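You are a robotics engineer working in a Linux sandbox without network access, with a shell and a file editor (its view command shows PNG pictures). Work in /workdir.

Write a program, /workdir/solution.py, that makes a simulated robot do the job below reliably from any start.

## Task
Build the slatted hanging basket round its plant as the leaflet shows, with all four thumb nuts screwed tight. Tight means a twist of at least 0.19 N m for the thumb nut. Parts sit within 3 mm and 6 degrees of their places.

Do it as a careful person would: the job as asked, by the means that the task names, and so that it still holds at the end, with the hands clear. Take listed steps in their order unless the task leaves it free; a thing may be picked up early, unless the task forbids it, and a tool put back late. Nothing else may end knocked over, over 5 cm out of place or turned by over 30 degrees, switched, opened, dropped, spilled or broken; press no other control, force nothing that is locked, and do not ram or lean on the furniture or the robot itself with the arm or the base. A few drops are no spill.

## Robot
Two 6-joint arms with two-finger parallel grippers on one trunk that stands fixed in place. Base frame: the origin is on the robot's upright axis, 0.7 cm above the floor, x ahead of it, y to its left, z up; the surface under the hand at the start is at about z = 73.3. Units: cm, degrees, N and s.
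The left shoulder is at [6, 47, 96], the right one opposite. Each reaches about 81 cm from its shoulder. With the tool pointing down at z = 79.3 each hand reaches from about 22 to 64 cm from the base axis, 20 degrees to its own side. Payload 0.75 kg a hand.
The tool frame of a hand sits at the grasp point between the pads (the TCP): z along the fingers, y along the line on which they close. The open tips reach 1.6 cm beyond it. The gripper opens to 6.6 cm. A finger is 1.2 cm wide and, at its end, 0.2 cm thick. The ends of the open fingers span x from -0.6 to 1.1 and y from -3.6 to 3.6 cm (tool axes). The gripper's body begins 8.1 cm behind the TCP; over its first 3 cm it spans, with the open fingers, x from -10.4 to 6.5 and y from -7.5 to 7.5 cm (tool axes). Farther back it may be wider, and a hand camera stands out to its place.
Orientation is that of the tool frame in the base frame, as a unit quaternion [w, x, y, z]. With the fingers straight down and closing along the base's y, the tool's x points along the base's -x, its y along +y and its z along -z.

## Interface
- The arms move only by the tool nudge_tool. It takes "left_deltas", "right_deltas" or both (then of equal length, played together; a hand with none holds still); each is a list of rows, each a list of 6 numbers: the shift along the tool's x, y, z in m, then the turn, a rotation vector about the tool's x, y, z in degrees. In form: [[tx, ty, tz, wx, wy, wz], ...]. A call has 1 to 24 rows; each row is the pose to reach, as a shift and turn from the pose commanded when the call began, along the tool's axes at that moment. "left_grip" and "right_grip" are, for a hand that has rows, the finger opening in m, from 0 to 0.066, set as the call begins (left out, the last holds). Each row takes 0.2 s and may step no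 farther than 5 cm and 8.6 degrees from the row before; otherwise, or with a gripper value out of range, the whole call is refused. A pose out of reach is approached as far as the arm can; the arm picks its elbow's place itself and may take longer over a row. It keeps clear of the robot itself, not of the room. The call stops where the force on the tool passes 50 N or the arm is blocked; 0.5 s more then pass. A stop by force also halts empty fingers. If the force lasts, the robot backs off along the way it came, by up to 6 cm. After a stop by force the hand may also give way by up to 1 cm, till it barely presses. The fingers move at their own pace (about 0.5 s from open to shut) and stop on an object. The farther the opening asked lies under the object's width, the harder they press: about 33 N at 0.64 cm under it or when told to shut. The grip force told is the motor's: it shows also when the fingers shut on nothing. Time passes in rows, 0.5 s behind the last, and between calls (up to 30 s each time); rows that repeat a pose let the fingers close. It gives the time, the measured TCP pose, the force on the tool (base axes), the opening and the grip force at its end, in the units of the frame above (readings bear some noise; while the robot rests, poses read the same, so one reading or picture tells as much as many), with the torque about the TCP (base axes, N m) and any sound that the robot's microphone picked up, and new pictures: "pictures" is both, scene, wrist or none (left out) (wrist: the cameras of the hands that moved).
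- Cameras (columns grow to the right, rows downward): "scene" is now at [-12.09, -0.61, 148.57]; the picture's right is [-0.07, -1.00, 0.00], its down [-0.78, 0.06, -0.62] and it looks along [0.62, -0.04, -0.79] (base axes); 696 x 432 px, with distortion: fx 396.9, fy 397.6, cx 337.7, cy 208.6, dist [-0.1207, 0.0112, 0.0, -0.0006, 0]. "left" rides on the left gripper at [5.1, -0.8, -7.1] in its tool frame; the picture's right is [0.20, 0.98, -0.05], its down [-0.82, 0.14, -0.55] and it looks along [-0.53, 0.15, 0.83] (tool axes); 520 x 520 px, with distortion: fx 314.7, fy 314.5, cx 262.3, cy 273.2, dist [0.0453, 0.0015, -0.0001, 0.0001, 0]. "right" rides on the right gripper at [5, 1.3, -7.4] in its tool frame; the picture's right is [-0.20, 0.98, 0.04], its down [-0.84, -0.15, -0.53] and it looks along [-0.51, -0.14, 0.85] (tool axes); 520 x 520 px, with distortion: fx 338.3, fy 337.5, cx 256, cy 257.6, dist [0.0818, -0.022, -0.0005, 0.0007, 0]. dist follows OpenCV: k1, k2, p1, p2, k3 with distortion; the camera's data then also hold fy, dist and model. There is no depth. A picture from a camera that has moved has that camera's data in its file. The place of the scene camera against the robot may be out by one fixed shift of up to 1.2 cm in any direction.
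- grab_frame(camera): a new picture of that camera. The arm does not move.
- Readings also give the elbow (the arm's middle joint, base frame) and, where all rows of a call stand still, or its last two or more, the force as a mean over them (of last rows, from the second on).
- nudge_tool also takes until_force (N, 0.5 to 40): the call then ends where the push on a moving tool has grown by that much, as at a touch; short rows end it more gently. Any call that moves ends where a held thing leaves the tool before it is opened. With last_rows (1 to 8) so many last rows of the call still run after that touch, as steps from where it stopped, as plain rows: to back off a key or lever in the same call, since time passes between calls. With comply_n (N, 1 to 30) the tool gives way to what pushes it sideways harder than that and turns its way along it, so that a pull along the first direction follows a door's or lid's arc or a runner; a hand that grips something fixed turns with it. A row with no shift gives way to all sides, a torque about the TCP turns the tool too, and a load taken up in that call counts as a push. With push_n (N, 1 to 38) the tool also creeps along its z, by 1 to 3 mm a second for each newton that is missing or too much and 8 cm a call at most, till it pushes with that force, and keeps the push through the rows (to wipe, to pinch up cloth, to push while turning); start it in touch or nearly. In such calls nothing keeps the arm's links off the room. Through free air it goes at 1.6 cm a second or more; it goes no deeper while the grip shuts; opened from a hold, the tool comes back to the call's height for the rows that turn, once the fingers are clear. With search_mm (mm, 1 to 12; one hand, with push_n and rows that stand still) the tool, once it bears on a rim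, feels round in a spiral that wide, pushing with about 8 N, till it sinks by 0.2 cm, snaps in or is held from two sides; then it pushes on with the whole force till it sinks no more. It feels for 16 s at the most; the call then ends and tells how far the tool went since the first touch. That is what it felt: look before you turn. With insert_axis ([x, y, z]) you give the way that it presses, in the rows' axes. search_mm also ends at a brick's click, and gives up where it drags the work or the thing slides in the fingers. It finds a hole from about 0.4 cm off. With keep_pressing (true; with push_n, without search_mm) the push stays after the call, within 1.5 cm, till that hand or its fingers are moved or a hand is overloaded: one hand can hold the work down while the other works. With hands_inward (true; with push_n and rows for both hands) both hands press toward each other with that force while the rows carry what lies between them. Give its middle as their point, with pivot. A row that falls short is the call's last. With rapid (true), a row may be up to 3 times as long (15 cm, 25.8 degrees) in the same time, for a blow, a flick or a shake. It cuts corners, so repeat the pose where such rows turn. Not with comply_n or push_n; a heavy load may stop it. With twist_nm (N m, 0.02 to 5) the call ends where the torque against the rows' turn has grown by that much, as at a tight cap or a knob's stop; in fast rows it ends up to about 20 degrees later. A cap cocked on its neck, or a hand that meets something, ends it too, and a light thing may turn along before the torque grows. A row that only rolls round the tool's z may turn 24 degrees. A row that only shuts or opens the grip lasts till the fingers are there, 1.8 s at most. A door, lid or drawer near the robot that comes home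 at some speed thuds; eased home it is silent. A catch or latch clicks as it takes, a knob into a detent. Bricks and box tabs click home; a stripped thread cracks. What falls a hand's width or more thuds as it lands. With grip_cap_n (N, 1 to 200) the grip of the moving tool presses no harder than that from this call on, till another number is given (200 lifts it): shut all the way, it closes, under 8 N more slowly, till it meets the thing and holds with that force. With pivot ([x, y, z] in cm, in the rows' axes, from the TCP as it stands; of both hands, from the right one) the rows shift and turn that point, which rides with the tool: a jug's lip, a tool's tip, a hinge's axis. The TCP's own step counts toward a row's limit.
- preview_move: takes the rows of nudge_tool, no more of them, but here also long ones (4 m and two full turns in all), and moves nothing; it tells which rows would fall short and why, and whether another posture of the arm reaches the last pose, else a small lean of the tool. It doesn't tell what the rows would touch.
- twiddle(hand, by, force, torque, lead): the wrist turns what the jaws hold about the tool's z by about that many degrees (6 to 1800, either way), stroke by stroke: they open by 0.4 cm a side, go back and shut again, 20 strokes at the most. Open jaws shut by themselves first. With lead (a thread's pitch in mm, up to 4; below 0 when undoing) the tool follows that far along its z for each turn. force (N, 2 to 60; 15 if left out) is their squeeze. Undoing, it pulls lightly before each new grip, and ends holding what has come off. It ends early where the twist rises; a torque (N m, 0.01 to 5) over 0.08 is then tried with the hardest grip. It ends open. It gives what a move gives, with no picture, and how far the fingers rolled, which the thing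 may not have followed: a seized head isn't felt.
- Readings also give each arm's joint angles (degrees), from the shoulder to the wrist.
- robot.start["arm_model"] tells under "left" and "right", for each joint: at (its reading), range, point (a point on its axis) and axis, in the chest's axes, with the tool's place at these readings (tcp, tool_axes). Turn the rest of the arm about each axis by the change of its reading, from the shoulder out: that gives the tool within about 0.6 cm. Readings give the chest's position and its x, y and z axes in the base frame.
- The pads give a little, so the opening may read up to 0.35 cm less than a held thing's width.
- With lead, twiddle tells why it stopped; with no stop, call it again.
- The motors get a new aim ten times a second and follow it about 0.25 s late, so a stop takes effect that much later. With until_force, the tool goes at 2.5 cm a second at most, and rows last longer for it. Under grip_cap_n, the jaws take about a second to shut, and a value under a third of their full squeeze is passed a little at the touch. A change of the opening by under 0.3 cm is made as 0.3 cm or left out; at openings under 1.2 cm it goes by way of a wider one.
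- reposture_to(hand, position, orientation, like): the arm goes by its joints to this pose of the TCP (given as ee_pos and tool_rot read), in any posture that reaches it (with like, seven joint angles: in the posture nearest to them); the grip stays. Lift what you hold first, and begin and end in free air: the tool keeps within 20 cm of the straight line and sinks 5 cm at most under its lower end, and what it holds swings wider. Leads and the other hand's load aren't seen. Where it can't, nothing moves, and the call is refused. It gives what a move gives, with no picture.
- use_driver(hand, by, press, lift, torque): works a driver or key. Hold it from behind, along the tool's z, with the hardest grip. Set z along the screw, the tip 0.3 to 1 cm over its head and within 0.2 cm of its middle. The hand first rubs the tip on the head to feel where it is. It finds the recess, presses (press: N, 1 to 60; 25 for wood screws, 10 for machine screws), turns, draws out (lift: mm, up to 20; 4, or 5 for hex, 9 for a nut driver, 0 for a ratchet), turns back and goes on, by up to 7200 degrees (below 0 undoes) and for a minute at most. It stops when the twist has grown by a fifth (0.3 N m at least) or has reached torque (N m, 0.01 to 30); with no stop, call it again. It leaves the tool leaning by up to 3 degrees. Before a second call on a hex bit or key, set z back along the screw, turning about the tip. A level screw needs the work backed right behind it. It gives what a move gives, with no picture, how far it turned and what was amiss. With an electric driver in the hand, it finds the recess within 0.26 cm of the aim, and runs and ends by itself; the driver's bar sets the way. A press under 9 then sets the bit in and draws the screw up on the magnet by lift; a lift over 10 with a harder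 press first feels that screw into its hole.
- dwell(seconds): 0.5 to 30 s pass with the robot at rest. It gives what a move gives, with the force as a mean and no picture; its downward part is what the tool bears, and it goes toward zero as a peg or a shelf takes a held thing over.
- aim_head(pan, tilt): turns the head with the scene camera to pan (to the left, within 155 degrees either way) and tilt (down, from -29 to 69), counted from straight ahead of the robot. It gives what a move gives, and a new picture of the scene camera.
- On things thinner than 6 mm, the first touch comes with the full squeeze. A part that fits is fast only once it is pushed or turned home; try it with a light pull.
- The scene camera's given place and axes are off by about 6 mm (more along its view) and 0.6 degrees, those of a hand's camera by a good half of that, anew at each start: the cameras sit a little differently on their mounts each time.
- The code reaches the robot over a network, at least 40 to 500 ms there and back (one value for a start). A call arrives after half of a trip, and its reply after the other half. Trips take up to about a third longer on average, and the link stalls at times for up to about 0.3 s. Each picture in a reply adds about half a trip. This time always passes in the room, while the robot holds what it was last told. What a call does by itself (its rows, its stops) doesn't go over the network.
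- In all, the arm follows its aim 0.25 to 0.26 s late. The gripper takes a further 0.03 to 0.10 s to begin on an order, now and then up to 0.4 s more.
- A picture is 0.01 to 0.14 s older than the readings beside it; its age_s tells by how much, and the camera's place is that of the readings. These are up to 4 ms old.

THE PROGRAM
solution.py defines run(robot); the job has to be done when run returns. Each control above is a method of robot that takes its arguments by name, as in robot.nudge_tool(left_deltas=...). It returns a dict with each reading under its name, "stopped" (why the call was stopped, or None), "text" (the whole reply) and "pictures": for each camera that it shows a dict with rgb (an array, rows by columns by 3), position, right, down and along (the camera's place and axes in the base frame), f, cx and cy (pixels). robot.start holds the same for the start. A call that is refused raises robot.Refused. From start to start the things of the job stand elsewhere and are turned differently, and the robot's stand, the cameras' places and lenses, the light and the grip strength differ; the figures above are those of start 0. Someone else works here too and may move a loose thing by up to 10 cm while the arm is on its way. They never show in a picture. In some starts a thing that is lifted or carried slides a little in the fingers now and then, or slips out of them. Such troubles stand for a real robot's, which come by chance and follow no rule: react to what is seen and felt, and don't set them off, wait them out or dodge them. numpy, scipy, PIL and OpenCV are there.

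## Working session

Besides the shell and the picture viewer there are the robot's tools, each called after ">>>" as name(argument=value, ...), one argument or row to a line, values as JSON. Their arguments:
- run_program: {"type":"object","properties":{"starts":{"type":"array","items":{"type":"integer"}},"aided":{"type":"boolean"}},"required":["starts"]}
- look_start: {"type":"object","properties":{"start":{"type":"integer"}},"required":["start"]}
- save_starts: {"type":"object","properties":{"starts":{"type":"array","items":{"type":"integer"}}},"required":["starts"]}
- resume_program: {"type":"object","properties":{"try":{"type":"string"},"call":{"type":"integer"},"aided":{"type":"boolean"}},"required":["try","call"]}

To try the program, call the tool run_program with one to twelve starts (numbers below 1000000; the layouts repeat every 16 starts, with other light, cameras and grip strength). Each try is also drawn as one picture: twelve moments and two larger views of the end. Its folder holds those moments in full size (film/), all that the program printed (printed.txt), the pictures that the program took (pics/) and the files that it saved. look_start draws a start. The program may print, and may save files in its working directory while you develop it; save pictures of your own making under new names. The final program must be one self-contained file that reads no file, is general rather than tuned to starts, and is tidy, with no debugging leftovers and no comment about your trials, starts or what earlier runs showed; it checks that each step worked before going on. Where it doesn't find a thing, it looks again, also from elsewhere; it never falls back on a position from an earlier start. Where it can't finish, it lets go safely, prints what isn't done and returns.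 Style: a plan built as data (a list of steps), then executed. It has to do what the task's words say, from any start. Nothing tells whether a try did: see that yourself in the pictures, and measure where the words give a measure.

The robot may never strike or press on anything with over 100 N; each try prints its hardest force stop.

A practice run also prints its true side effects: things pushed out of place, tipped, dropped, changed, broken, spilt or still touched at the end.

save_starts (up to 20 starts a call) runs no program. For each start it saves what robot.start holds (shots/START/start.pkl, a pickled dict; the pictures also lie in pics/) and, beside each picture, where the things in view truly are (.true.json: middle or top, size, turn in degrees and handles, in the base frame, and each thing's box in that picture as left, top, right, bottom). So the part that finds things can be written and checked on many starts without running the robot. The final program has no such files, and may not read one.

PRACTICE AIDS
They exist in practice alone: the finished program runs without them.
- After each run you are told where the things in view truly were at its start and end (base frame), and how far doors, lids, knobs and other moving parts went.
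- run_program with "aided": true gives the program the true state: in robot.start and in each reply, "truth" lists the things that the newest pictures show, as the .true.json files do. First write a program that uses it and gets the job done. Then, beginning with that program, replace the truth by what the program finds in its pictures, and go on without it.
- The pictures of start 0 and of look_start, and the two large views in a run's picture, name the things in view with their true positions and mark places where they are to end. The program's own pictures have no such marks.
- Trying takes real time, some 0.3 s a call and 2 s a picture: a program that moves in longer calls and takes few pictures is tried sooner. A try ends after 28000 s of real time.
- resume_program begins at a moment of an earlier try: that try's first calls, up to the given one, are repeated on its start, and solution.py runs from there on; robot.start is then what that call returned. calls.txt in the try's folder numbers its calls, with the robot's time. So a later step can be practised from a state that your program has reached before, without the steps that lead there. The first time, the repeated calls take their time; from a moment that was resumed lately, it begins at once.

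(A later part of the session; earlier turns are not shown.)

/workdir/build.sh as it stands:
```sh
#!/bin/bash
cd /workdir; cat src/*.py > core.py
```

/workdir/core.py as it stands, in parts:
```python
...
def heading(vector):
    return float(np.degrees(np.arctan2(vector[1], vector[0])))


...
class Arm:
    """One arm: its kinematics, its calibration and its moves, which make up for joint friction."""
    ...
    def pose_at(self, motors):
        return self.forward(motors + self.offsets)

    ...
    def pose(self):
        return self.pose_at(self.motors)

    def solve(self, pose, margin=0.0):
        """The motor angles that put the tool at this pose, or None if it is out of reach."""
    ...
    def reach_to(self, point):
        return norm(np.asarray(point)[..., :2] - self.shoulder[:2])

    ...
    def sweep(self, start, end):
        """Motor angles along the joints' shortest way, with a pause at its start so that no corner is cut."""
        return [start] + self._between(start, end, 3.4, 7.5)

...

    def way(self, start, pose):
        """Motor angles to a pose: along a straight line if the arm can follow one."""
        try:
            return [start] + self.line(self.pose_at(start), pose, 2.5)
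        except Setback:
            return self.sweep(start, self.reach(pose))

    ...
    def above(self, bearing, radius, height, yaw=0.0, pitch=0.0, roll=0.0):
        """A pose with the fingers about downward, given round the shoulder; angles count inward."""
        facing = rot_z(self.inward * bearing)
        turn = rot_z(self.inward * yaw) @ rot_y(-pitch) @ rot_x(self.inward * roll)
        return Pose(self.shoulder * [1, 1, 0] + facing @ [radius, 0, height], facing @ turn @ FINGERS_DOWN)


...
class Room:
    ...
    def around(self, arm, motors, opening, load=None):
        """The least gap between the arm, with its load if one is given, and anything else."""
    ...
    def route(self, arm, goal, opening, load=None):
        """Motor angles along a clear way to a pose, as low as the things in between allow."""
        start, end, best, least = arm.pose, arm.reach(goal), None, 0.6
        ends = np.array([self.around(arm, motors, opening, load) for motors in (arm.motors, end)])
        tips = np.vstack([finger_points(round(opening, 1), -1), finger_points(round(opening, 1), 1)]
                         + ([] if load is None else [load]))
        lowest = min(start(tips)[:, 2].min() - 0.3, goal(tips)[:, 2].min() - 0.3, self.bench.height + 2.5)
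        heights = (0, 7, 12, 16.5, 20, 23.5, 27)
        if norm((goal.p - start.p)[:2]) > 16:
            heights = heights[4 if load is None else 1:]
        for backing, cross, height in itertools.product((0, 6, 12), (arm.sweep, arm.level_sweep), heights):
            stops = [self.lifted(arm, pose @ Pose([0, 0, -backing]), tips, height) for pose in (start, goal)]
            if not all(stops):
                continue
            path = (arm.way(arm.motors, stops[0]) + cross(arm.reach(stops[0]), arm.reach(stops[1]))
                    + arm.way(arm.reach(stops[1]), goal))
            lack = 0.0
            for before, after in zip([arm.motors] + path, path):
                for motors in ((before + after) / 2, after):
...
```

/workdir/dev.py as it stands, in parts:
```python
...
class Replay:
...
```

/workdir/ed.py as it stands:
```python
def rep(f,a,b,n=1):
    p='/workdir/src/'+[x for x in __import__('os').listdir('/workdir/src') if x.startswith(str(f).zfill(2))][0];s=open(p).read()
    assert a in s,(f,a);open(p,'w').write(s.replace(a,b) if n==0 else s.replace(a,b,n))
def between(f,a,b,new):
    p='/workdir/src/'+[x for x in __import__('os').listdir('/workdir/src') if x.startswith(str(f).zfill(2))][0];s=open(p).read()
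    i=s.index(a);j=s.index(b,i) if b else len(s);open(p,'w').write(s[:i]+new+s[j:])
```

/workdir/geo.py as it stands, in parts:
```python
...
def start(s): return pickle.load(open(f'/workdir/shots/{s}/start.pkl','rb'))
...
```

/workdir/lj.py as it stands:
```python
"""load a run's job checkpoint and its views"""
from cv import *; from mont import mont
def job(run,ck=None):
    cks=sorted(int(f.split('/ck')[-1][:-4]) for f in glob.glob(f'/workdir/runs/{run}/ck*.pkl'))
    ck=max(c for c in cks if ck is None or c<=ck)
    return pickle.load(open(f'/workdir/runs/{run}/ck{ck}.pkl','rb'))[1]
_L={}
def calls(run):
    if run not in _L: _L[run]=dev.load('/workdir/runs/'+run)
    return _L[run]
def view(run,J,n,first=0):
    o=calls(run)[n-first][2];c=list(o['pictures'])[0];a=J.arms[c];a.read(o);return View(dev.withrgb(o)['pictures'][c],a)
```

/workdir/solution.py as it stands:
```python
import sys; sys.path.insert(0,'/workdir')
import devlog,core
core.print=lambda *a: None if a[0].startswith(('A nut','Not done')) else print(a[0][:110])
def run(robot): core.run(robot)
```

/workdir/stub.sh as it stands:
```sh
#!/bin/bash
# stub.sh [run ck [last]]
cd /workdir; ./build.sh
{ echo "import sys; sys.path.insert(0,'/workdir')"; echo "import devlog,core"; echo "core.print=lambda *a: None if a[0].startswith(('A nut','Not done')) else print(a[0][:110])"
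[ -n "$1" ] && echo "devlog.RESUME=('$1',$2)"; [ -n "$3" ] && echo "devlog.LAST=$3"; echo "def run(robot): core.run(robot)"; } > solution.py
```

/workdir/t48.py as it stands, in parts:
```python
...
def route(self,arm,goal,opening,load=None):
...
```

View /workdir/tmp/m.jpg

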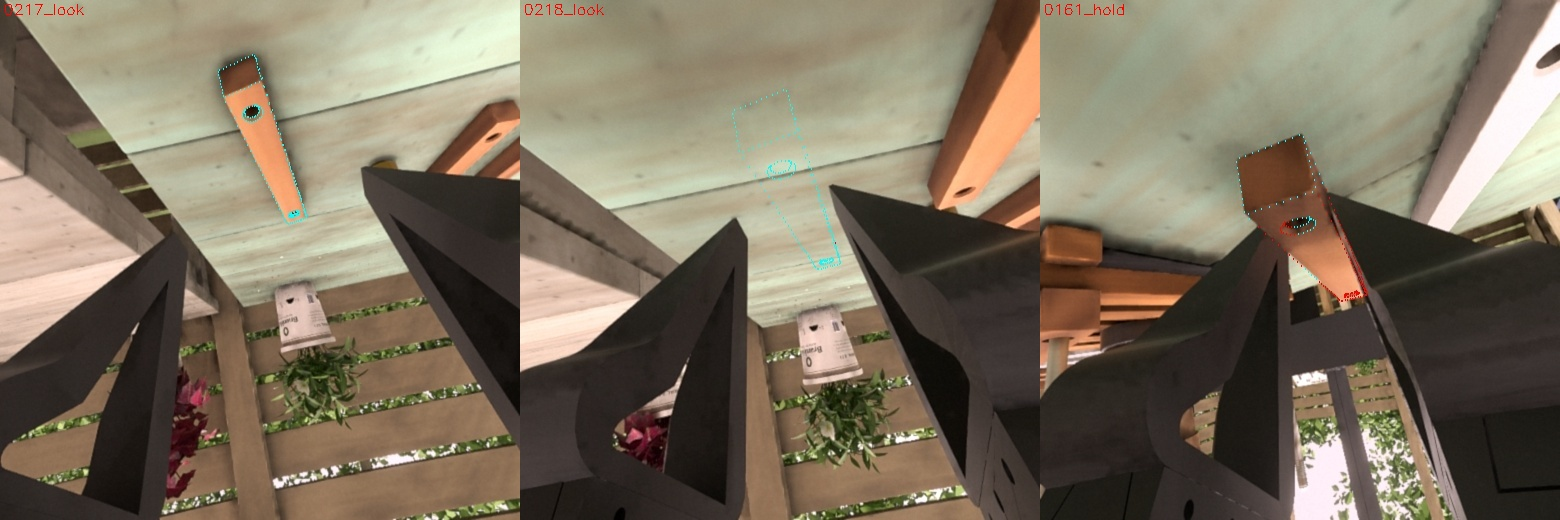

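```bash
cd /workdir && python - <<'EOF'
from ed import *
rep(20,'''    def way(self, start, pose):
''','''    def staged_sweep(self, start, end):
        """Like sweep, but the hand rolls before the arm sets out."""
        stop = np.r_[start[:5], end[5]]
        return self.sweep(start, stop) + self.sweep(stop, end)

    def way(self, start, pose):
''')
rep(60,'''        heights = (0, 7, 12, 16.5, 20, 23.5, 27)
''','''        heights, sweeps = (0, 7, 12, 16.5, 20, 23.5, 27, 31), (arm.sweep, arm.level_sweep, arm.staged_sweep)
''')
rep(60,"itertools.product((0, 6, 12), (arm.sweep, arm.level_sweep), heights)","itertools.product((0, 6, 12), sweeps, heights)")
EOF
./build.sh; python - <<'EOF'
from lj import *
import time
room,arm,goal,opening,load=pickle.load(open('tmp/route.pkl','rb'))
t=time.time();P=room.route(arm,goal,opening,load);print(time.time()-t,len(P),max(arm.pose_at(m).p[2] for m in P),min(room.around(arm,m,opening,load) for m in P))
EOF
```

```text
0.22458314895629883 57 107.63368950969272 2.007537657656449
```

```bash
cd /workdir && cp -r src src_037 && ./stub.sh && python - <<'EOF'
from lj import *
import core
# first move of the survey from all saved starts
class R: pass
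bad=0
for f in sorted(glob.glob('shots/*/start.pkl')):
    r=R();r.start=pickle.load(open(f,'rb'))
    for s in('left','right'):
        arm=Arm(r,s);b=arm.inward*heading(arm.pose.p-arm.shoulder)
        m=arm.solve(arm.above(b,min(arm.reach_to(arm.pose.p),42),104,-b))
        if m is None or np.abs(m-arm.motors).max()>40: print(f,s,m,arm.motors);bad+=1
r=dev.Replay('/workdir/runs/036_start150');arm=Arm(r,'left');b=arm.inward*heading(arm.pose.p-arm.shoulder)
print(bad,arm.motors,arm.solve(arm.above(b,42,104,-b)),r.start['right_ee_pos'])
EOF
```

```text
shots/5003/start.pkl right [57.92 11.88 78.45  0.   89.67 57.92] [ 57.92  47.51  31.59   0.01 101.48  57.8 ]
1 [-57.86  48.85  27.39  -0.09 104.62 -57.7 ] [-57.9   11.86  78.43   0.    89.71 -57.9 ] [33.65, -34.14, 98.09]
```

>>> run_program(
  starts=[131,150,120,161,164,172,173,175,162,169,170,167],
)

```text
start 131: the program ran to its end; ended at 2028 s after 1224 calls; force stops 0; side effects: none; picture: runs/037_start131/film.png
truly, at the start (base frame, cm): slatted basket floor middle [45.7, -27.6, 80.4], turned -92.0 degrees; potted calibrachoa middle [62.1, -19.3, 81.8], turned -120.0 degrees; brown slat middle [55.0, -46.7, 74.4], turned -161.0 degrees; brown slat middle [56.0, -71.1, 74.4], turned 1.0 degrees; brown slat middle [45.3, -16.2, 74.4], turned -173.0 degrees; brown slat middle [36.8, -45.1, 74.4], turned -2.0 degrees; white slat middle [41.7, -4.6, 74.4], turned 176.0 degrees; white slat middle [46.7, -10.4, 74.4], turned 9.0 degrees; white slat middle [35.9, 15.0, 74.4], turned 31.0 degrees; white slat middle [36.5, -40.6, 74.4], turned 1.0 degrees; brown slat middle [60.9, 6.4, 74.4], turned -89.0 degrees; brown slat middle [36.4, -57.8, 74.4], turned -8.0 degrees; brown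 slat middle [50.0, 5.8, 74.4], turned 158.0 degrees; brown slat middle [33.5, -67.1, 74.4], turned -43.0 degrees; hanger strap middle [60.5, -8.9, 76.0], turned 53.0 degrees; hanger strap middle [54.1, -61.0, 76.0], turned -151.0 degrees
truly, at the end (base frame, cm): slatted basket floor middle [44.9, -28.5, 80.4], turned -93.0 degrees; potted calibrachoa middle [44.9, -28.5, 84.5], turned 96.0 degrees; brown slat middle [50.5, -28.9, 77.1], turned -93.0 degrees; brown slat middle [39.1, -28.2, 77.1], turned 87.0 degrees; brown slat middle [50.5, -28.9, 83.2], turned -93.0 degrees; brown slat middle [45.2, -22.8, 78.7], turned -4.0 degrees; white slat middle [50.5, -28.9, 80.2], turned 87.0 degrees; white slat middle [39.2, -28.2, 80.2], turned -93.0 degrees; white slat middle [45.2, -22.8, 81.7], turned -3.0 degrees; white slat middle [44.5, -34.2, 81.7], turned 177.0 degrees; brown slat middle [44.5, -34.2, 84.8], turned -4.0 degrees; brown slat middle [44.5, -34.3, 78.7], turned -4.0 degrees; brown slat middle [45.2, -22.9, 84.8], turned -3.0 degrees; brown slat middle [39.2, -28.2, 83.2], turned 86.0 degrees; hanger strap middle [44.5, -34.3, 87.8], turned 176.0 degrees; hanger strap middle [45.1, -22.7, 87.8], turned -3.0 degrees
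The basket is built round its plant, with all four nuts tight.

start 150: the program ran to its end; ended at 2586 s after 1406 calls; force stops 0; side effects: none; picture: runs/037_start150/film.png
truly, at the start (base frame, cm): slatted basket floor middle [40.8, -17.4, 79.8], turned -61.0 degrees; potted calibrachoa middle [54.8, -24.5, 81.1], turned 48.0 degrees; brown slat middle [36.8, -3.2, 73.9], turned -158.0 degrees; brown slat middle [41.1, -58.3, 73.9], turned 178.0 degrees; brown slat middle [52.7, -13.0, 73.9], turned -87.0 degrees; brown slat middle [35.2, 16.3, 73.9], turned -20.0 degrees; white slat middle [29.1, 1.7, 73.9], turned -2.0 degrees; white slat middle [60.4, -47.0, 73.9], turned -155.0 degrees; white slat middle [25.1, -57.3, 73.9], turned -95.0 degrees; white slat middle [26.9, -16.5, 73.9], turned -88.0 degrees; brown slat middle [29.5, -33.0, 73.9], turned 29.0 degrees; brown slat middle [30.5, -45.1, 73.9], turned -3.0 degrees; brown slat middle [38.7, 7.5, 73.9], turned 168.0 degrees; brown slat middle [50.8, 20.7, 73.9], turned 33.0 degrees; hanger strap middle [57.8, 3.8, 75.4], turned -88.0 degrees; hanger strap middle [53.4, -37.4, 75.4], turned 136.0 degrees
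truly, at the end (base frame, cm): slatted basket floor middle [40.0, -18.5, 79.8], turned -64.0 degrees; potted calibrachoa middle [40.0, -18.4, 83.8], turned 133.0 degrees; brown slat middle [34.9, -21.0, 76.5], turned 116.0 degrees; brown slat middle [45.0, -16.0, 82.5], turned 116.0 degrees; brown slat middle [45.1, -16.0, 76.5], turned -64.0 degrees; brown slat middle [42.5, -23.5, 84.1], turned -154.0 degrees; white slat middle [42.5, -23.5, 81.0], turned -154.0 degrees; white slat middle [45.0, -16.1, 79.5], turned -64.0 degrees; white slat middle [34.9, -21.1, 79.5], turned -64.0 degrees; white slat middle [37.5, -13.5, 81.0], turned 27.0 degrees; brown slat middle [37.5, -13.4, 78.0], turned 26.0 degrees; brown slat middle [42.5, -23.6, 78.0], turned -154.0 degrees; brown slat middle [35.0, -21.0, 82.5], turned 116.0 degrees; brown slat middle [37.4, -13.4, 84.1], turned -154.0 degrees; hanger strap middle [37.5, -13.3, 87.1], turned 26.0 degrees; hanger strap middle [42.4, -23.7, 87.1], turned 26.0 degrees
Setback: the right arm was stopped: stopped in row 5 (right hand): the held thing left the tool; the commanded
Setback: the right arm was stopped: stopped in row 8 (right hand): the held thing left the tool; the commanded
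Setback: the fingers met something on their way to a brown slat.
Setback: the fingers met something on their way to a brown slat.
The basket is built round its plant, with all four nuts tight.

start 120: the program ran to its end; ended at 1983 s after 1210 calls; force stops 0; side effects: none; picture: runs/037_start120/film.png
truly, at the start (base frame, cm): slatted basket floor middle [47.5, -15.9, 81.1], turned -74.0 degrees; potted calibrachoa middle [34.7, -11.3, 82.5], turned -159.0 degrees; brown slat middle [39.6, -3.3, 75.2], turned 15.0 degrees; brown slat middle [40.8, -32.8, 75.2], turned 1.0 degrees; brown slat middle [34.3, 11.7, 75.2], turned 16.0 degrees; brown slat middle [43.5, -58.2, 75.2], turned -89.0 degrees; white slat middle [58.3, -43.3, 75.2], turned 13.0 degrees; white slat middle [33.7, 29.4, 75.2], turned -117.0 degrees; white slat middle [36.3, 2.3, 75.2], turned 4.0 degrees; white slat middle [57.4, -55.1, 75.2], turned 94.0 degrees; brown slat middle [35.9, 16.6, 75.2], turned 18.0 degrees; brown slat middle [37.6, -55.3, 75.2], turned -86.0 degrees; brown slat middle [39.0, -40.0, 75.2], turned 172.0 degrees; brown slat middle [39.7, 22.5, 75.2], turned 23.0 degrees; hanger strap middle [51.4, 15.6, 76.7], turned -27.0 degrees; hanger strap middle [64.4, -11.0, 76.7], turned 88.0 degrees
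truly, at the end (base frame, cm): slatted basket floor middle [39.2, -21.0, 81.0], turned -97.0 degrees; potted calibrachoa middle [39.1, -21.0, 85.0], turned -74.0 degrees; brown slat middle [38.5, -26.6, 79.3], turned -7.0 degrees; brown slat middle [44.7, -21.7, 83.9], turned -96.0 degrees; brown slat middle [33.6, -20.4, 83.7], turned -97.0 degrees; brown slat middle [33.7, -20.4, 77.7], turned -97.0 degrees; white slat middle [38.5, -26.6, 82.3], turned -7.0 degrees; white slat middle [39.8, -15.4, 82.3], turned 173.0 degrees; white slat middle [33.6, -20.4, 80.7], turned -97.0 degrees; white slat middle [44.7, -21.7, 80.9], turned -97.0 degrees; brown slat middle [38.4, -26.6, 85.3], turned 173.0 degrees; brown slat middle [44.9, -21.7, 77.9], turned -97.0 degrees; brown slat middle [39.8, -15.4, 79.3], turned 173.0 degrees; brown slat middle [39.8, -15.4, 85.3], turned -6.0 degrees; hanger strap middle [39.8, -15.4, 88.3], turned 174.0 degrees; hanger strap middle [38.4, -26.6, 88.3], turned -7.0 degrees
The basket is built round its plant, with all four nuts tight.

start 161: the program ran to its end; ended at 2332 s after 1235 calls; force stops 0; side effects: none; picture: runs/037_start161/film.png
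truly, at the start (base frame, cm): slatted basket floor middle [44.0, -17.3, 81.4], turned -96.0 degrees; potted calibrachoa middle [43.4, -4.4, 83.0], turned 126.0 degrees; brown slat middle [53.7, 10.1, 74.7], turned -63.0 degrees; brown slat middle [33.6, -29.4, 74.7], turned 10.0 degrees; brown slat middle [32.9, 8.8, 74.7], turned 12.0 degrees; brown slat middle [35.5, 3.6, 74.7], turned -160.0 degrees; white slat middle [37.9, -40.2, 74.7], turned -169.0 degrees; white slat middle [34.6, -36.1, 74.7], turned 5.0 degrees; white slat middle [31.7, 14.2, 74.7], turned 6.0 degrees; white slat middle [40.9, -48.1, 74.7], turned -16.0 degrees; brown slat middle [43.5, 31.3, 74.7], turned 39.0 degrees; brown slat middle [36.6, -54.4, 74.7], turned -10.0 degrees; brown slat middle [31.3, 31.1, 74.7], turned 94.0 degrees; brown slat middle [41.7, -67.9, 74.7], turned -168.0 degrees; hanger strap middle [60.4, -19.4, 76.4], turned -91.0 degrees; hanger strap middle [56.4, -37.4, 76.4], turned -57.0 degrees
truly, at the end (base frame, cm): slatted basket floor middle [39.1, -19.9, 81.4], turned -81.0 degrees; potted calibrachoa middle [39.1, -19.8, 86.0], turned -115.0 degrees; brown slat middle [45.5, -19.0, 84.6], turned 100.0 degrees; brown slat middle [40.2, -26.3, 79.4], turned -171.0 degrees; brown slat middle [32.8, -21.0, 84.6], turned -80.0 degrees; brown slat middle [45.5, -18.9, 77.7], turned -81.0 degrees; white slat middle [45.5, -18.8, 81.2], turned -81.0 degrees; white slat middle [38.1, -13.5, 82.9], turned 9.0 degrees; white slat middle [40.2, -26.3, 82.9], turned 9.0 degrees; white slat middle [32.8, -20.9, 81.2], turned -81.0 degrees; brown slat middle [40.1, -26.3, 86.3], turned 9.0 degrees; brown slat middle [38.2, -13.5, 79.4], turned 9.0 degrees;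 brown slat middle [38.1, -13.6, 86.3], turned 9.0 degrees; brown slat middle [32.7, -21.0, 77.7], turned 99.0 degrees; hanger strap middle [40.2, -26.3, 89.8], turned -171.0 degrees; hanger strap middle [38.0, -13.6, 89.8], turned -171.0 degrees
The basket is built round its plant, with all four nuts tight.

start 164: the program ran to its end; ended at 2123 s after 1260 calls; force stops 0; side effects: none; picture: runs/037_start164/film.png
truly, at the start (base frame, cm): slatted basket floor middle [39.6, -37.1, 81.6], turned -105.0 degrees; potted calibrachoa middle [24.3, -37.4, 83.2], turned 70.0 degrees; brown slat middle [44.0, -54.4, 75.1], turned -172.0 degrees; brown slat middle [33.3, -21.3, 75.1], turned -23.0 degrees; brown slat middle [52.5, -27.1, 75.1], turned 172.0 degrees; brown slat middle [23.7, -58.0, 75.1], turned -111.0 degrees; white slat middle [35.9, -16.4, 75.1], turned 169.0 degrees; white slat middle [34.7, -48.7, 75.1], turned -13.0 degrees; white slat middle [44.0, -5.9, 75.1], turned -16.0 degrees; white slat middle [50.3, -63.8, 75.1], turned -5.0 degrees; brown slat middle [42.6, -13.7, 75.1], turned -14.0 degrees; brown slat middle [48.2, -74.0, 75.1], turned 33.0 degrees; brown slat middle [54.2, 6.5, 75.1], turned 28.0 degrees; hanger strap middle [68.3, -14.9, 76.7], turned -110.0 degrees; hanger strap middle [57.4, -52.7, 76.7], turned -75.0 degrees; thumb nut middle [46.0, 15.9, 75.0], turned 55.0 degrees
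truly, at the end (base frame, cm): slatted basket floor middle [44.1, -38.2, 81.6], turned -115.0 degrees; potted calibrachoa middle [44.2, -38.1, 86.1], turned 14.0 degrees; brown slat middle [38.4, -35.5, 84.7], turned 65.0 degrees; brown slat middle [49.7, -40.9, 84.7], turned -115.0 degrees; brown slat middle [46.8, -32.5, 86.4], turned -26.0 degrees; brown slat middle [41.3, -43.9, 86.4], turned 154.0 degrees; white slat middle [38.5, -35.5, 81.3], turned 65.0 degrees; white slat middle [41.4, -43.9, 83.0], turned -25.0 degrees; white slat middle [49.8, -40.8, 81.3], turned 65.0 degrees; white slat middle [46.8, -32.5, 83.0], turned -25.0 degrees; brown slat middle [41.4, -43.9, 79.7], turned 155.0 degrees; brown slat middle [38.4, -35.6, 78.0], turned -115.0 degrees; brown slat middle [49.8, -40.8, 78.0], turned -115.0 degrees; brown slat middle [46.8, -32.5, 79.7], turned -25.0 degrees; hanger strap middle [41.3, -43.9, 89.7], turned 155.0 degrees; hanger strap middle [46.8, -32.5, 89.7], turned 154.0 degrees
The basket is built round its plant, with all four nuts tight.

start 172: the program ran to its end; ended at 2667 s after 1297 calls; force stops 0; side effects: none; picture: runs/037_start172/film.png
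truly, at the start (base frame, cm): slatted basket floor middle [43.3, -15.1, 80.3], turned -79.0 degrees; potted calibrachoa middle [30.4, 4.8, 81.7], turned 87.0 degrees; brown slat middle [35.9, -1.6, 74.2], turned 5.0 degrees; brown slat middle [31.8, 37.9, 74.2], turned -116.0 degrees; brown slat middle [37.7, -35.6, 74.2], turned 2.0 degrees; brown slat middle [40.8, -47.8, 74.2], turned -161.0 degrees; white slat middle [51.8, -53.3, 74.2], turned -90.0 degrees; white slat middle [53.7, -3.1, 74.2], turned -2.0 degrees; white slat middle [40.5, 13.3, 74.2], turned -176.0 degrees; white slat middle [47.5, -69.7, 74.2], turned -167.0 degrees; brown slat middle [35.1, 17.0, 74.2], turned 16.0 degrees; brown slat middle [59.5, -37.4, 74.2], turned 87.0 degrees; brown slat middle [55.9, 24.1, 74.2], turned -2.0 degrees; brown slat middle [41.9, -57.5, 74.2], turned 5.0 degrees; hanger strap middle [42.6, 4.4, 75.8], turned -30.0 degrees; hanger strap middle [63.7, -45.7, 75.8], turned 70.0 degrees
truly, at the end (base frame, cm): slatted basket floor middle [37.1, -20.1, 80.2], turned -86.0 degrees; potted calibrachoa middle [37.1, -20.1, 84.3], turned 112.0 degrees; brown slat middle [36.6, -14.3, 78.4], turned 5.0 degrees; brown slat middle [36.7, -14.3, 84.6], turned 4.0 degrees; brown slat middle [37.5, -25.9, 78.4], turned 5.0 degrees; brown slat middle [43.0, -19.8, 77.0], turned -86.0 degrees; white slat middle [42.9, -19.6, 80.1], turned -86.0 degrees; white slat middle [37.5, -25.9, 81.5], turned -176.0 degrees; white slat middle [36.7, -14.3, 81.5], turned -176.0 degrees; white slat middle [31.3, -20.5, 79.9], turned -86.0 degrees; brown slat middle [31.3, -20.5, 82.9], turned 94.0 degrees; brown slat middle [42.9, -19.7, 83.1], turned 94.0 degrees; brown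 slat middle [37.5, -25.9, 84.6], turned -176.0 degrees; brown slat middle [31.5, -20.6, 76.8], turned 94.0 degrees; hanger strap middle [36.7, -14.3, 87.7], turned -176.0 degrees; hanger strap middle [37.4, -25.9, 87.7], turned 4.0 degrees
The basket is built round its plant, with all four nuts tight.

start 173: the program ran to its end; ended at 2459 s after 1291 calls; force stops 0; side effects: none; picture: runs/037_start173/film.png
truly, at the start (base frame, cm): slatted basket floor middle [46.3, -17.8, 81.4], turned 110.0 degrees; potted calibrachoa middle [34.0, -21.6, 82.9], turned -20.0 degrees; brown slat middle [44.1, -3.3, 74.9], turned -175.0 degrees; brown slat middle [37.7, -30.6, 74.9], turned 2.0 degrees; brown slat middle [60.5, -37.7, 74.9], turned -154.0 degrees; brown slat middle [39.8, -38.7, 74.9], turned 5.0 degrees; white slat middle [36.2, 29.7, 74.9], turned -166.0 degrees; white slat middle [65.3, 15.2, 74.9], turned -81.0 degrees; white slat middle [54.0, 26.3, 74.9], turned -12.0 degrees; white slat middle [44.5, -33.8, 74.9], turned -177.0 degrees; brown slat middle [40.7, 10.8, 74.9], turned -157.0 degrees; brown slat middle [34.8, -57.8, 74.9], turned -91.0 degrees; brown slat middle [38.7, 3.9, 74.9], turned -164.0 degrees; brown slat middle [53.0, -61.6, 74.9], turned 108.0 degrees; hanger strap middle [60.3, 1.1, 76.6], turned -158.0 degrees; hanger strap middle [47.3, -47.5, 76.6], turned -9.0 degrees
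truly, at the end (base frame, cm): slatted basket floor middle [41.0, -19.5, 81.3], turned 104.0 degrees; potted calibrachoa middle [41.0, -19.4, 85.7], turned 105.0 degrees; brown slat middle [39.4, -13.4, 86.0], turned -166.0 degrees; brown slat middle [35.0, -21.0, 84.3], turned 104.0 degrees; brown slat middle [39.5, -13.4, 79.4], turned -166.0 degrees; brown slat middle [42.5, -25.6, 86.0], turned 14.0 degrees; white slat middle [34.9, -21.0, 81.0], turned 104.0 degrees; white slat middle [42.4, -25.5, 82.7], turned -166.0 degrees; white slat middle [39.5, -13.4, 82.7], turned 14.0 degrees; white slat middle [46.9, -18.0, 81.2], turned -76.0 degrees; brown slat middle [47.0, -17.9, 84.5], turned -76.0 degrees; brown slat middle [47.1, -18.0, 77.9], turned -76.0 degrees; brown slat middle [35.0, -21.0, 77.7], turned -76.0 degrees; brown slat middle [42.5, -25.5, 79.4], turned 14.0 degrees; hanger strap middle [39.4, -13.4, 89.3], turned -166.0 degrees; hanger strap middle [42.4, -25.6, 89.3], turned 14.0 degrees
Setback: the right arm was stopped: stopped in row 4 (right hand): the held thing left the tool; the commanded
Setback: a nut isn't on its rod.
The basket is built round its plant, with all four nuts tight.

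start 175: the program ran to its end; ended at 2062 s after 1148 calls; force stops 0; side effects: none; picture: runs/037_start175/film.png
truly, at the start (base frame, cm): slatted basket floor middle [46.3, -29.5, 81.3], turned -100.0 degrees; potted calibrachoa middle [34.2, -30.6, 82.6], turned -79.0 degrees; brown slat middle [43.9, -55.0, 75.4], turned 6.0 degrees; brown slat middle [37.7, -45.0, 75.4], turned 6.0 degrees; brown slat middle [44.6, 5.7, 75.4], turned 14.0 degrees; brown slat middle [38.8, -48.7, 75.4], turned 2.0 degrees; white slat middle [36.1, -69.4, 75.4], turned 82.0 degrees; white slat middle [39.7, -0.9, 75.4], turned -175.0 degrees; white slat middle [37.9, -5.4, 75.4], turned -178.0 degrees; white slat middle [50.3, -75.5, 75.4], turned 43.0 degrees; brown slat middle [46.6, -17.9, 75.4], turned 171.0 degrees; brown slat middle [38.4, -11.8, 75.4], turned 8.0 degrees; brown slat middle [50.0, 19.3, 75.4], turned -116.0 degrees; brown slat middle [65.7, -67.6, 75.4], turned 6.0 degrees; hanger strap middle [59.7, -7.2, 76.9], turned -80.0 degrees; hanger strap middle [55.8, -45.4, 76.9], turned 163.0 degrees
truly, at the end (base frame, cm): slatted basket floor middle [45.5, -29.9, 81.3], turned -97.0 degrees; potted calibrachoa middle [45.4, -29.9, 85.3], turned -146.0 degrees; brown slat middle [39.9, -29.2, 84.0], turned -97.0 degrees; brown slat middle [51.0, -30.6, 84.0], turned -97.0 degrees; brown slat middle [44.8, -35.5, 79.5], turned 173.0 degrees; brown slat middle [46.1, -24.3, 85.5], turned -7.0 degrees; white slat middle [39.9, -29.2, 81.0], turned -97.0 degrees; white slat middle [46.1, -24.3, 82.5], turned 173.0 degrees; white slat middle [44.8, -35.4, 82.5], turned 173.0 degrees; white slat middle [51.1, -30.5, 81.0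], turned -97.0 degrees; brown slat middle [51.1, -30.6, 78.0], turned -97.0 degrees; brown slat middle [39.9, -29.2, 78.0], turned 83.0 degrees; brown slat middle [44.8, -35.4, 85.5], turned 173.0 degrees; brown slat middle [46.2, -24.3, 79.5], turned -7.0 degrees; hanger strap middle [44.7, -35.5, 88.5], turned -7.0 degrees; hanger strap middle [46.1, -24.3, 88.5], turned -7.0 degrees
Setback: a brown slat doesn't look as expected.
The basket is built round its plant, with all four nuts tight.

start 162: the program ran to its end; ended at 3089 s after 1487 calls; force stops 0; side effects: none; picture: runs/037_start162/film.png
truly, at the start (base frame, cm): slatted basket floor middle [55.6, 0.6, 80.8], turned -23.0 degrees; potted calibrachoa middle [32.6, -8.4, 82.3], turned 142.0 degrees; brown slat middle [42.0, 31.9, 74.3], turned -171.0 degrees; brown slat middle [33.8, -17.9, 74.3], turned 6.0 degrees; brown slat middle [44.8, -43.2, 74.3], turned -18.0 degrees; brown slat middle [33.6, 8.9, 74.3], turned -129.0 degrees; white slat middle [42.1, -23.1, 74.3], turned 4.0 degrees; white slat middle [36.7, 20.7, 74.3], turned 3.0 degrees; white slat middle [65.5, 17.4, 74.3], turned -125.0 degrees; white slat middle [34.3, 43.8, 74.3], turned 95.0 degrees; brown slat middle [38.4, 25.2, 74.3], turned 3.0 degrees; brown slat middle [41.1, -34.8, 74.3], turned 18.0 degrees; brown slat middle [37.0, -28.2, 74.3], turned -178.0 degrees; brown slat middle [40.9, -52.1, 74.3], turned -161.0 degrees; hanger strap middle [63.4, 31.9, 76.0], turned -166.0 degrees; hanger strap middle [57.5, -29.3, 76.0], turned -5.0 degrees
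truly, at the end (base frame, cm): slatted basket floor middle [32.4, 20.5, 80.6], turned -23.0 degrees; potted calibrachoa middle [32.4, 20.5, 85.1], turned 117.0 degrees; brown slat middle [34.9, 26.3, 77.0], turned 157.0 degrees; brown slat middle [26.7, 23.0, 78.7], turned -113.0 degrees; brown slat middle [38.2, 18.1, 85.3], turned -113.0 degrees; brown slat middle [30.0, 14.8, 77.0], turned 157.0 degrees; white slat middle [26.7, 23.0, 82.0], turned -113.0 degrees; white slat middle [30.0, 14.8, 80.3], turned -23.0 degrees; white slat middle [38.2, 18.1, 82.0], turned -113.0 degrees; white slat middle [34.9, 26.4, 80.3], turned 157.0 degrees; brown slat middle [38.2, 18.1, 78.7], turned -113.0 degrees; brown slat middle [30.0, 14.8, 83.7], turned -23.0 degrees; brown slat middle [34.9, 26.3, 83.7], turned -24.0 degrees; brown slat middle [26.7, 23.0, 85.3], turned 67.0 degrees; hanger strap middle [38.2, 18.1, 88.7], turned -113.0 degrees; hanger strap middle [26.7, 23.1, 88.7], turned 67.0 degrees
Setback: the left arm was stopped: stopped in row 20 (left hand): the held thing left the tool; the commanded 
Setback: a white slat doesn't look as expected.
Setback: the left arm was stopped: stopped in row 7 (left hand): the held thing left the tool; the commanded p
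The basket is built round its plant, with all four nuts tight.

start 169: the program ran to its end; ended at 3331 s after 1554 calls; force stops 0; side effects: none; picture: runs/037_start169/film.png
truly, at the start (base frame, cm): slatted basket floor middle [41.9, -12.9, 82.0], turned -81.0 degrees; potted calibrachoa middle [59.0, -20.4, 83.5], turned 81.0 degrees; brown slat middle [51.6, -52.0, 75.6], turned -3.0 degrees; brown slat middle [32.3, 20.0, 75.6], turned 164.0 degrees; brown slat middle [41.4, 13.2, 75.6], turned -11.0 degrees; brown slat middle [41.0, -30.7, 75.6], turned -15.0 degrees; white slat middle [34.9, 1.0, 75.6], turned 26.0 degrees; white slat middle [38.9, -37.1, 75.6], turned -21.0 degrees; white slat middle [55.2, -34.6, 75.6], turned -122.0 degrees; white slat middle [35.7, 6.7, 75.6], turned -166.0 degrees; brown slat middle [33.9, 35.0, 75.6], turned 170.0 degrees; brown slat middle [34.5, -50.9, 75.6], turned 132.0 degrees; brown slat middle [58.3, 15.9, 75.6], turned 95.0 degrees; brown slat middle [42.4, -25.8, 75.6], turned -3.0 degrees; hanger strap middle [64.6, -6.6, 77.2], turned 105.0 degrees; hanger strap middle [71.5, -29.7, 77.2], turned 54.0 degrees
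truly, at the end (base frame, cm): slatted basket floor middle [39.5, -17.4, 81.9], turned -78.0 degrees; potted calibrachoa middle [39.4, -17.3, 86.3], turned -38.0 degrees; brown slat middle [38.2, -11.3, 80.0], turned 12.0 degrees; brown slat middle [33.4, -18.6, 84.9], turned -78.0 degrees; brown slat middle [45.6, -16.1, 85.1], turned 102.0 degrees; brown slat middle [33.4, -18.6, 78.3], turned 102.0 degrees; white slat middle [38.2, -11.3, 83.3], turned 12.0 degrees; white slat middle [45.5, -16.1, 81.8], turned -78.0 degrees; white slat middle [33.5, -18.7, 81.6], turned -78.0 degrees; white slat middle [40.8, -23.4, 83.3], turned 12.0 degrees; brown slat middle [38.2, -11.3, 86.6], turned 12.0 degrees; brown slat middle [45.7, -16.1, 78.5], turned 102.0 degrees; brown slat middle [40.7, -23.4, 86.6], turned 12.0 degrees; brown slat middle [40.8, -23.4, 80.0], turned 12.0 degrees; hanger strap middle [38.1, -11.2, 89.9], turned -168.0 degrees; hanger strap middle [40.7, -23.5, 89.9], turned -168.0 degrees
Setback: a brown slat doesn't look as expected.
Setback: the right arm was stopped: stopped in row 6 (right hand): the held thing left the tool; the commanded
Setback: a nut isn't on its rod.
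Setback: a nut has come off its rod.
Setback: no hand can bring a nut to its seat.
Setback: no hand can bring a nut to its seat.
Setback: no hand can bring a nut to its seat.
Setback: no hand can bring a nut to its seat.
Setback: no hand can bring a nut to its seat.
Could not start nut 4 on its rod: no hand can bring a nut to its seat.

start 170: the program ran to its end; ended at 2334 s after 1244 calls; force stops 0; side effects: none; picture: runs/037_start170/film.png
truly, at the start (base frame, cm): slatted basket floor middle [35.3, -4.9, 81.7], turned 1.0 degrees; potted calibrachoa middle [62.6, -0.9, 83.1], turned -106.0 degrees; brown slat middle [43.7, 14.8, 75.5], turned -171.0 degrees; brown slat middle [37.6, -20.5, 75.5], turned -11.0 degrees; brown slat middle [35.0, -30.3, 75.5], turned -107.0 degrees; brown slat middle [51.4, -21.1, 75.6], turned 109.0 degrees; white slat middle [37.5, 26.5, 75.5], turned -176.0 degrees; white slat middle [40.5, -52.1, 75.5], turned -5.0 degrees; white slat middle [45.0, 10.0, 75.5], turned 14.0 degrees; white slat middle [51.9, -1.0, 75.7], turned 67.0 degrees; brown slat middle [36.8, 21.6, 75.5], turned 8.0 degrees; brown slat middle [50.4, -42.4, 75.5], turned -90.0 degrees; brown slat middle [37.8, 37.0, 75.5], turned 180.0 degrees; brown slat middle [37.4, -45.3, 75.5], turned -11.0 degrees; hanger strap middle [55.5, 22.5, 77.0], turned 31.0 degrees; hanger strap middle [60.4, -23.4, 77.0], turned -43.0 degrees
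truly, at the end (base frame, cm): slatted basket floor middle [32.2, -30.6, 81.5], turned -33.0 degrees; potted calibrachoa middle [32.3, -30.5, 85.7], turned 120.0 degrees; brown slat middle [28.9, -35.5, 84.4], turned -33.0 degrees; brown slat middle [37.2, -33.8, 79.6], turned 57.0 degrees; brown slat middle [35.5, -25.6, 78.0], turned 147.0 degrees; brown slat middle [27.1, -27.3, 79.6], turned 57.0 degrees; white slat middle [27.2, -27.3, 82.8], turned -123.0 degrees; white slat middle [37.2, -33.8, 82.8], turned 57.0 degrees; white slat middle [28.9, -35.5, 81.2], turned 147.0 degrees; white slat middle [35.4, -25.6, 81.2], turned 147.0 degrees; brown slat middle [37.2, -33.8, 86.0], turned -123.0 degrees; brown slat middle [29.0, -35.6, 78.0], turned -33.0 degrees; brown slat middle [27.2, -27.3, 86.0], turned -123.0 degrees; brown slat middle [35.5, -25.6, 84.4], turned -33.0 degrees; hanger strap middle [27.2, -27.3, 89.1], turned -123.0 degrees; hanger strap middle [37.2, -33.7, 89.1], turned -123.0 degrees
Setback: the basket isn't where it was.
The basket is built round its plant, with all four nuts tight.

start 167: the program ran to its end; ended at 685 s after 276 calls; force stops 0; side effects: sb floor is still touched; picture: runs/037_start167/film.png
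truly, at the start (base frame, cm): slatted basket floor middle [43.5, -2.3, 81.1], turned 172.0 degrees; potted calibrachoa middle [30.7, -5.2, 82.4], turned -4.0 degrees; brown slat middle [43.7, 37.8, 75.1], turned -1.0 degrees; brown slat middle [36.4, -11.8, 75.1], turned -8.0 degrees; brown slat middle [28.2, -41.2, 75.1], turned 70.0 degrees; brown slat middle [32.6, -24.1, 75.1], turned 148.0 degrees; white slat middle [39.7, 27.5, 75.1], turned 172.0 degrees; white slat middle [36.3, -17.6, 75.1], turned 177.0 degrees; white slat middle [44.2, 48.9, 75.1], turned 177.0 degrees; white slat middle [50.5, 32.2, 75.1], turned 165.0 degrees; brown slat middle [35.2, 15.0, 75.1], turned -179.0 degrees; brown slat middle [56.5, -35.2, 75.1], turned 25.0 degrees; brown slat middle [60.1, 10.5, 75.1], turned -96.0 degrees; brown slat middle [40.9, -49.0, 75.1], turned 130.0 degrees; hanger strap middle [55.6, 19.8, 76.6], turned -92.0 degrees; hanger strap middle [51.7, -25.3, 76.6], turned 13.0 degrees
truly, at the end (base frame, cm): slatted basket floor middle [31.5, -55.7, 103.7], turned 86.0 degrees; potted calibrachoa middle [49.7, -45.3, 82.4], turned -4.0 degrees; brown slat middle [43.7, 37.8, 75.1], turned -1.0 degrees; brown slat middle [46.3, -32.7, 75.1], turned 15.0 degrees; brown slat middle [28.2, -41.2, 75.1], turned 70.0 degrees; brown slat middle [32.6, -24.1, 75.1], turned 148.0 degrees; white slat middle [39.7, 27.5, 75.1], turned 172.0 degrees; white slat middle [47.9, -58.0, 75.1], turned 180.0 degrees; white slat middle [44.2, 48.9, 75.1], turned 177.0 degrees; white slat middle [50.5, 32.2, 75.1], turned 165.0 degrees; brown slat middle [35.2, 15.0, 75.1], turned -179.0 degrees; brown slat middle [56.5, -35.2, 75.1], turned 25.0 degrees; brown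 slat middle [60.1, 10.5, 75.1], turned -96.0 degrees; brown slat middle [40.9, -49.0, 75.1], turned 130.0 degrees; hanger strap middle [55.6, 19.8, 76.6], turned -92.0 degrees; hanger strap middle [51.7, -25.3, 76.6], turned 13.0 degrees
Setback: the right arm was stopped: stopped in row 9 (right hand): the held thing left the tool; the commanded
Setback: the basket's floor is nowhere to be seen.
Setback: the basket's floor is nowhere to be seen.
Setback: the basket's floor is nowhere to be seen.
Setback: the basket's floor is nowhere to be seen.
Could not stand the floor within reach: the basket's floor is nowhere to be seen.
```

```bash
cd /workdir && grep -n -B14 -A8 "SETBACK" runs/037_start167/log.txt | head -50 | cut -c1-200; ls runs/037_start167/d | tail -8
```

```text
20-[79] lower -0.25 [ 0.06  0.09 -0.02] [-0.8 -0.6  7.3]
21-[80] lower -0.5 [ 0.2   0.13 -0.02] [-2.4 -0.4 13.4]
22-[83] MOVE right white 0 [ 36.91 -17.63  74.54] to [ 48.6 -58.   74.5] 180.0 1.0 -0.27
23-[85] look white share 0.87 [ 0.02 -0.01  0.01] [ 0.19 -0.03  0.02] z 74.55
24-[86] look white share 0.88 [-0.01 -0.02 -0.01] [ 0.07  0.06 -0.02] z 74.53
25-[90] at grasp [-0.04  0.   -0.  ] [-1.7 -0.1  1.9]
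26-[91] gap 1.59 1.71
27-[96] lower 0.0 [ 0.03 -0.05 -0.08] [-0.7  0.8  1.9]
28-[97] lower -0.25 [ 0.03 -0.03 -0.08] [-2.1  0.   7.4]
29-[98] lower -0.5 [ 0.1  -0.03 -0.08] [-3.7  0.6 11. ]
30-[104] look floor share 0.92 [-0.01  0.01  0.02] [-0.07 -0.    0.  ] z 74.72
31-[105] look floor share 0.92 [-0.02  0.01  0.02] [-0.09 -0.07 -0.02] z 74.74
32-[107] at grasp [-0.02  0.02  0.03] [-4.2 -3.9  0.3]
33-[108] gap 4.89 4.84
34:[110] !!! SETBACK Setback('the right arm was stopped: stopped in row 9 (right hand): the held thing left the tool; the commanded pose is now the measured one')
35:[156] !!! SETBACK Setback("the basket's floor is nowhere to be seen")
36:[196] !!! SETBACK Setback("the basket's floor is nowhere to be seen")
37:[236] !!! SETBACK Setback("the basket's floor is nowhere to be seen")
38:[276] !!! SETBACK Setback("the basket's floor is nowhere to be seen")
0048_look.jpg
0049_look.jpg
0067_look.jpg
0068_look.jpg
0085_look.jpg
0086_look.jpg
0104_look.jpg
0105_look.jpg
```

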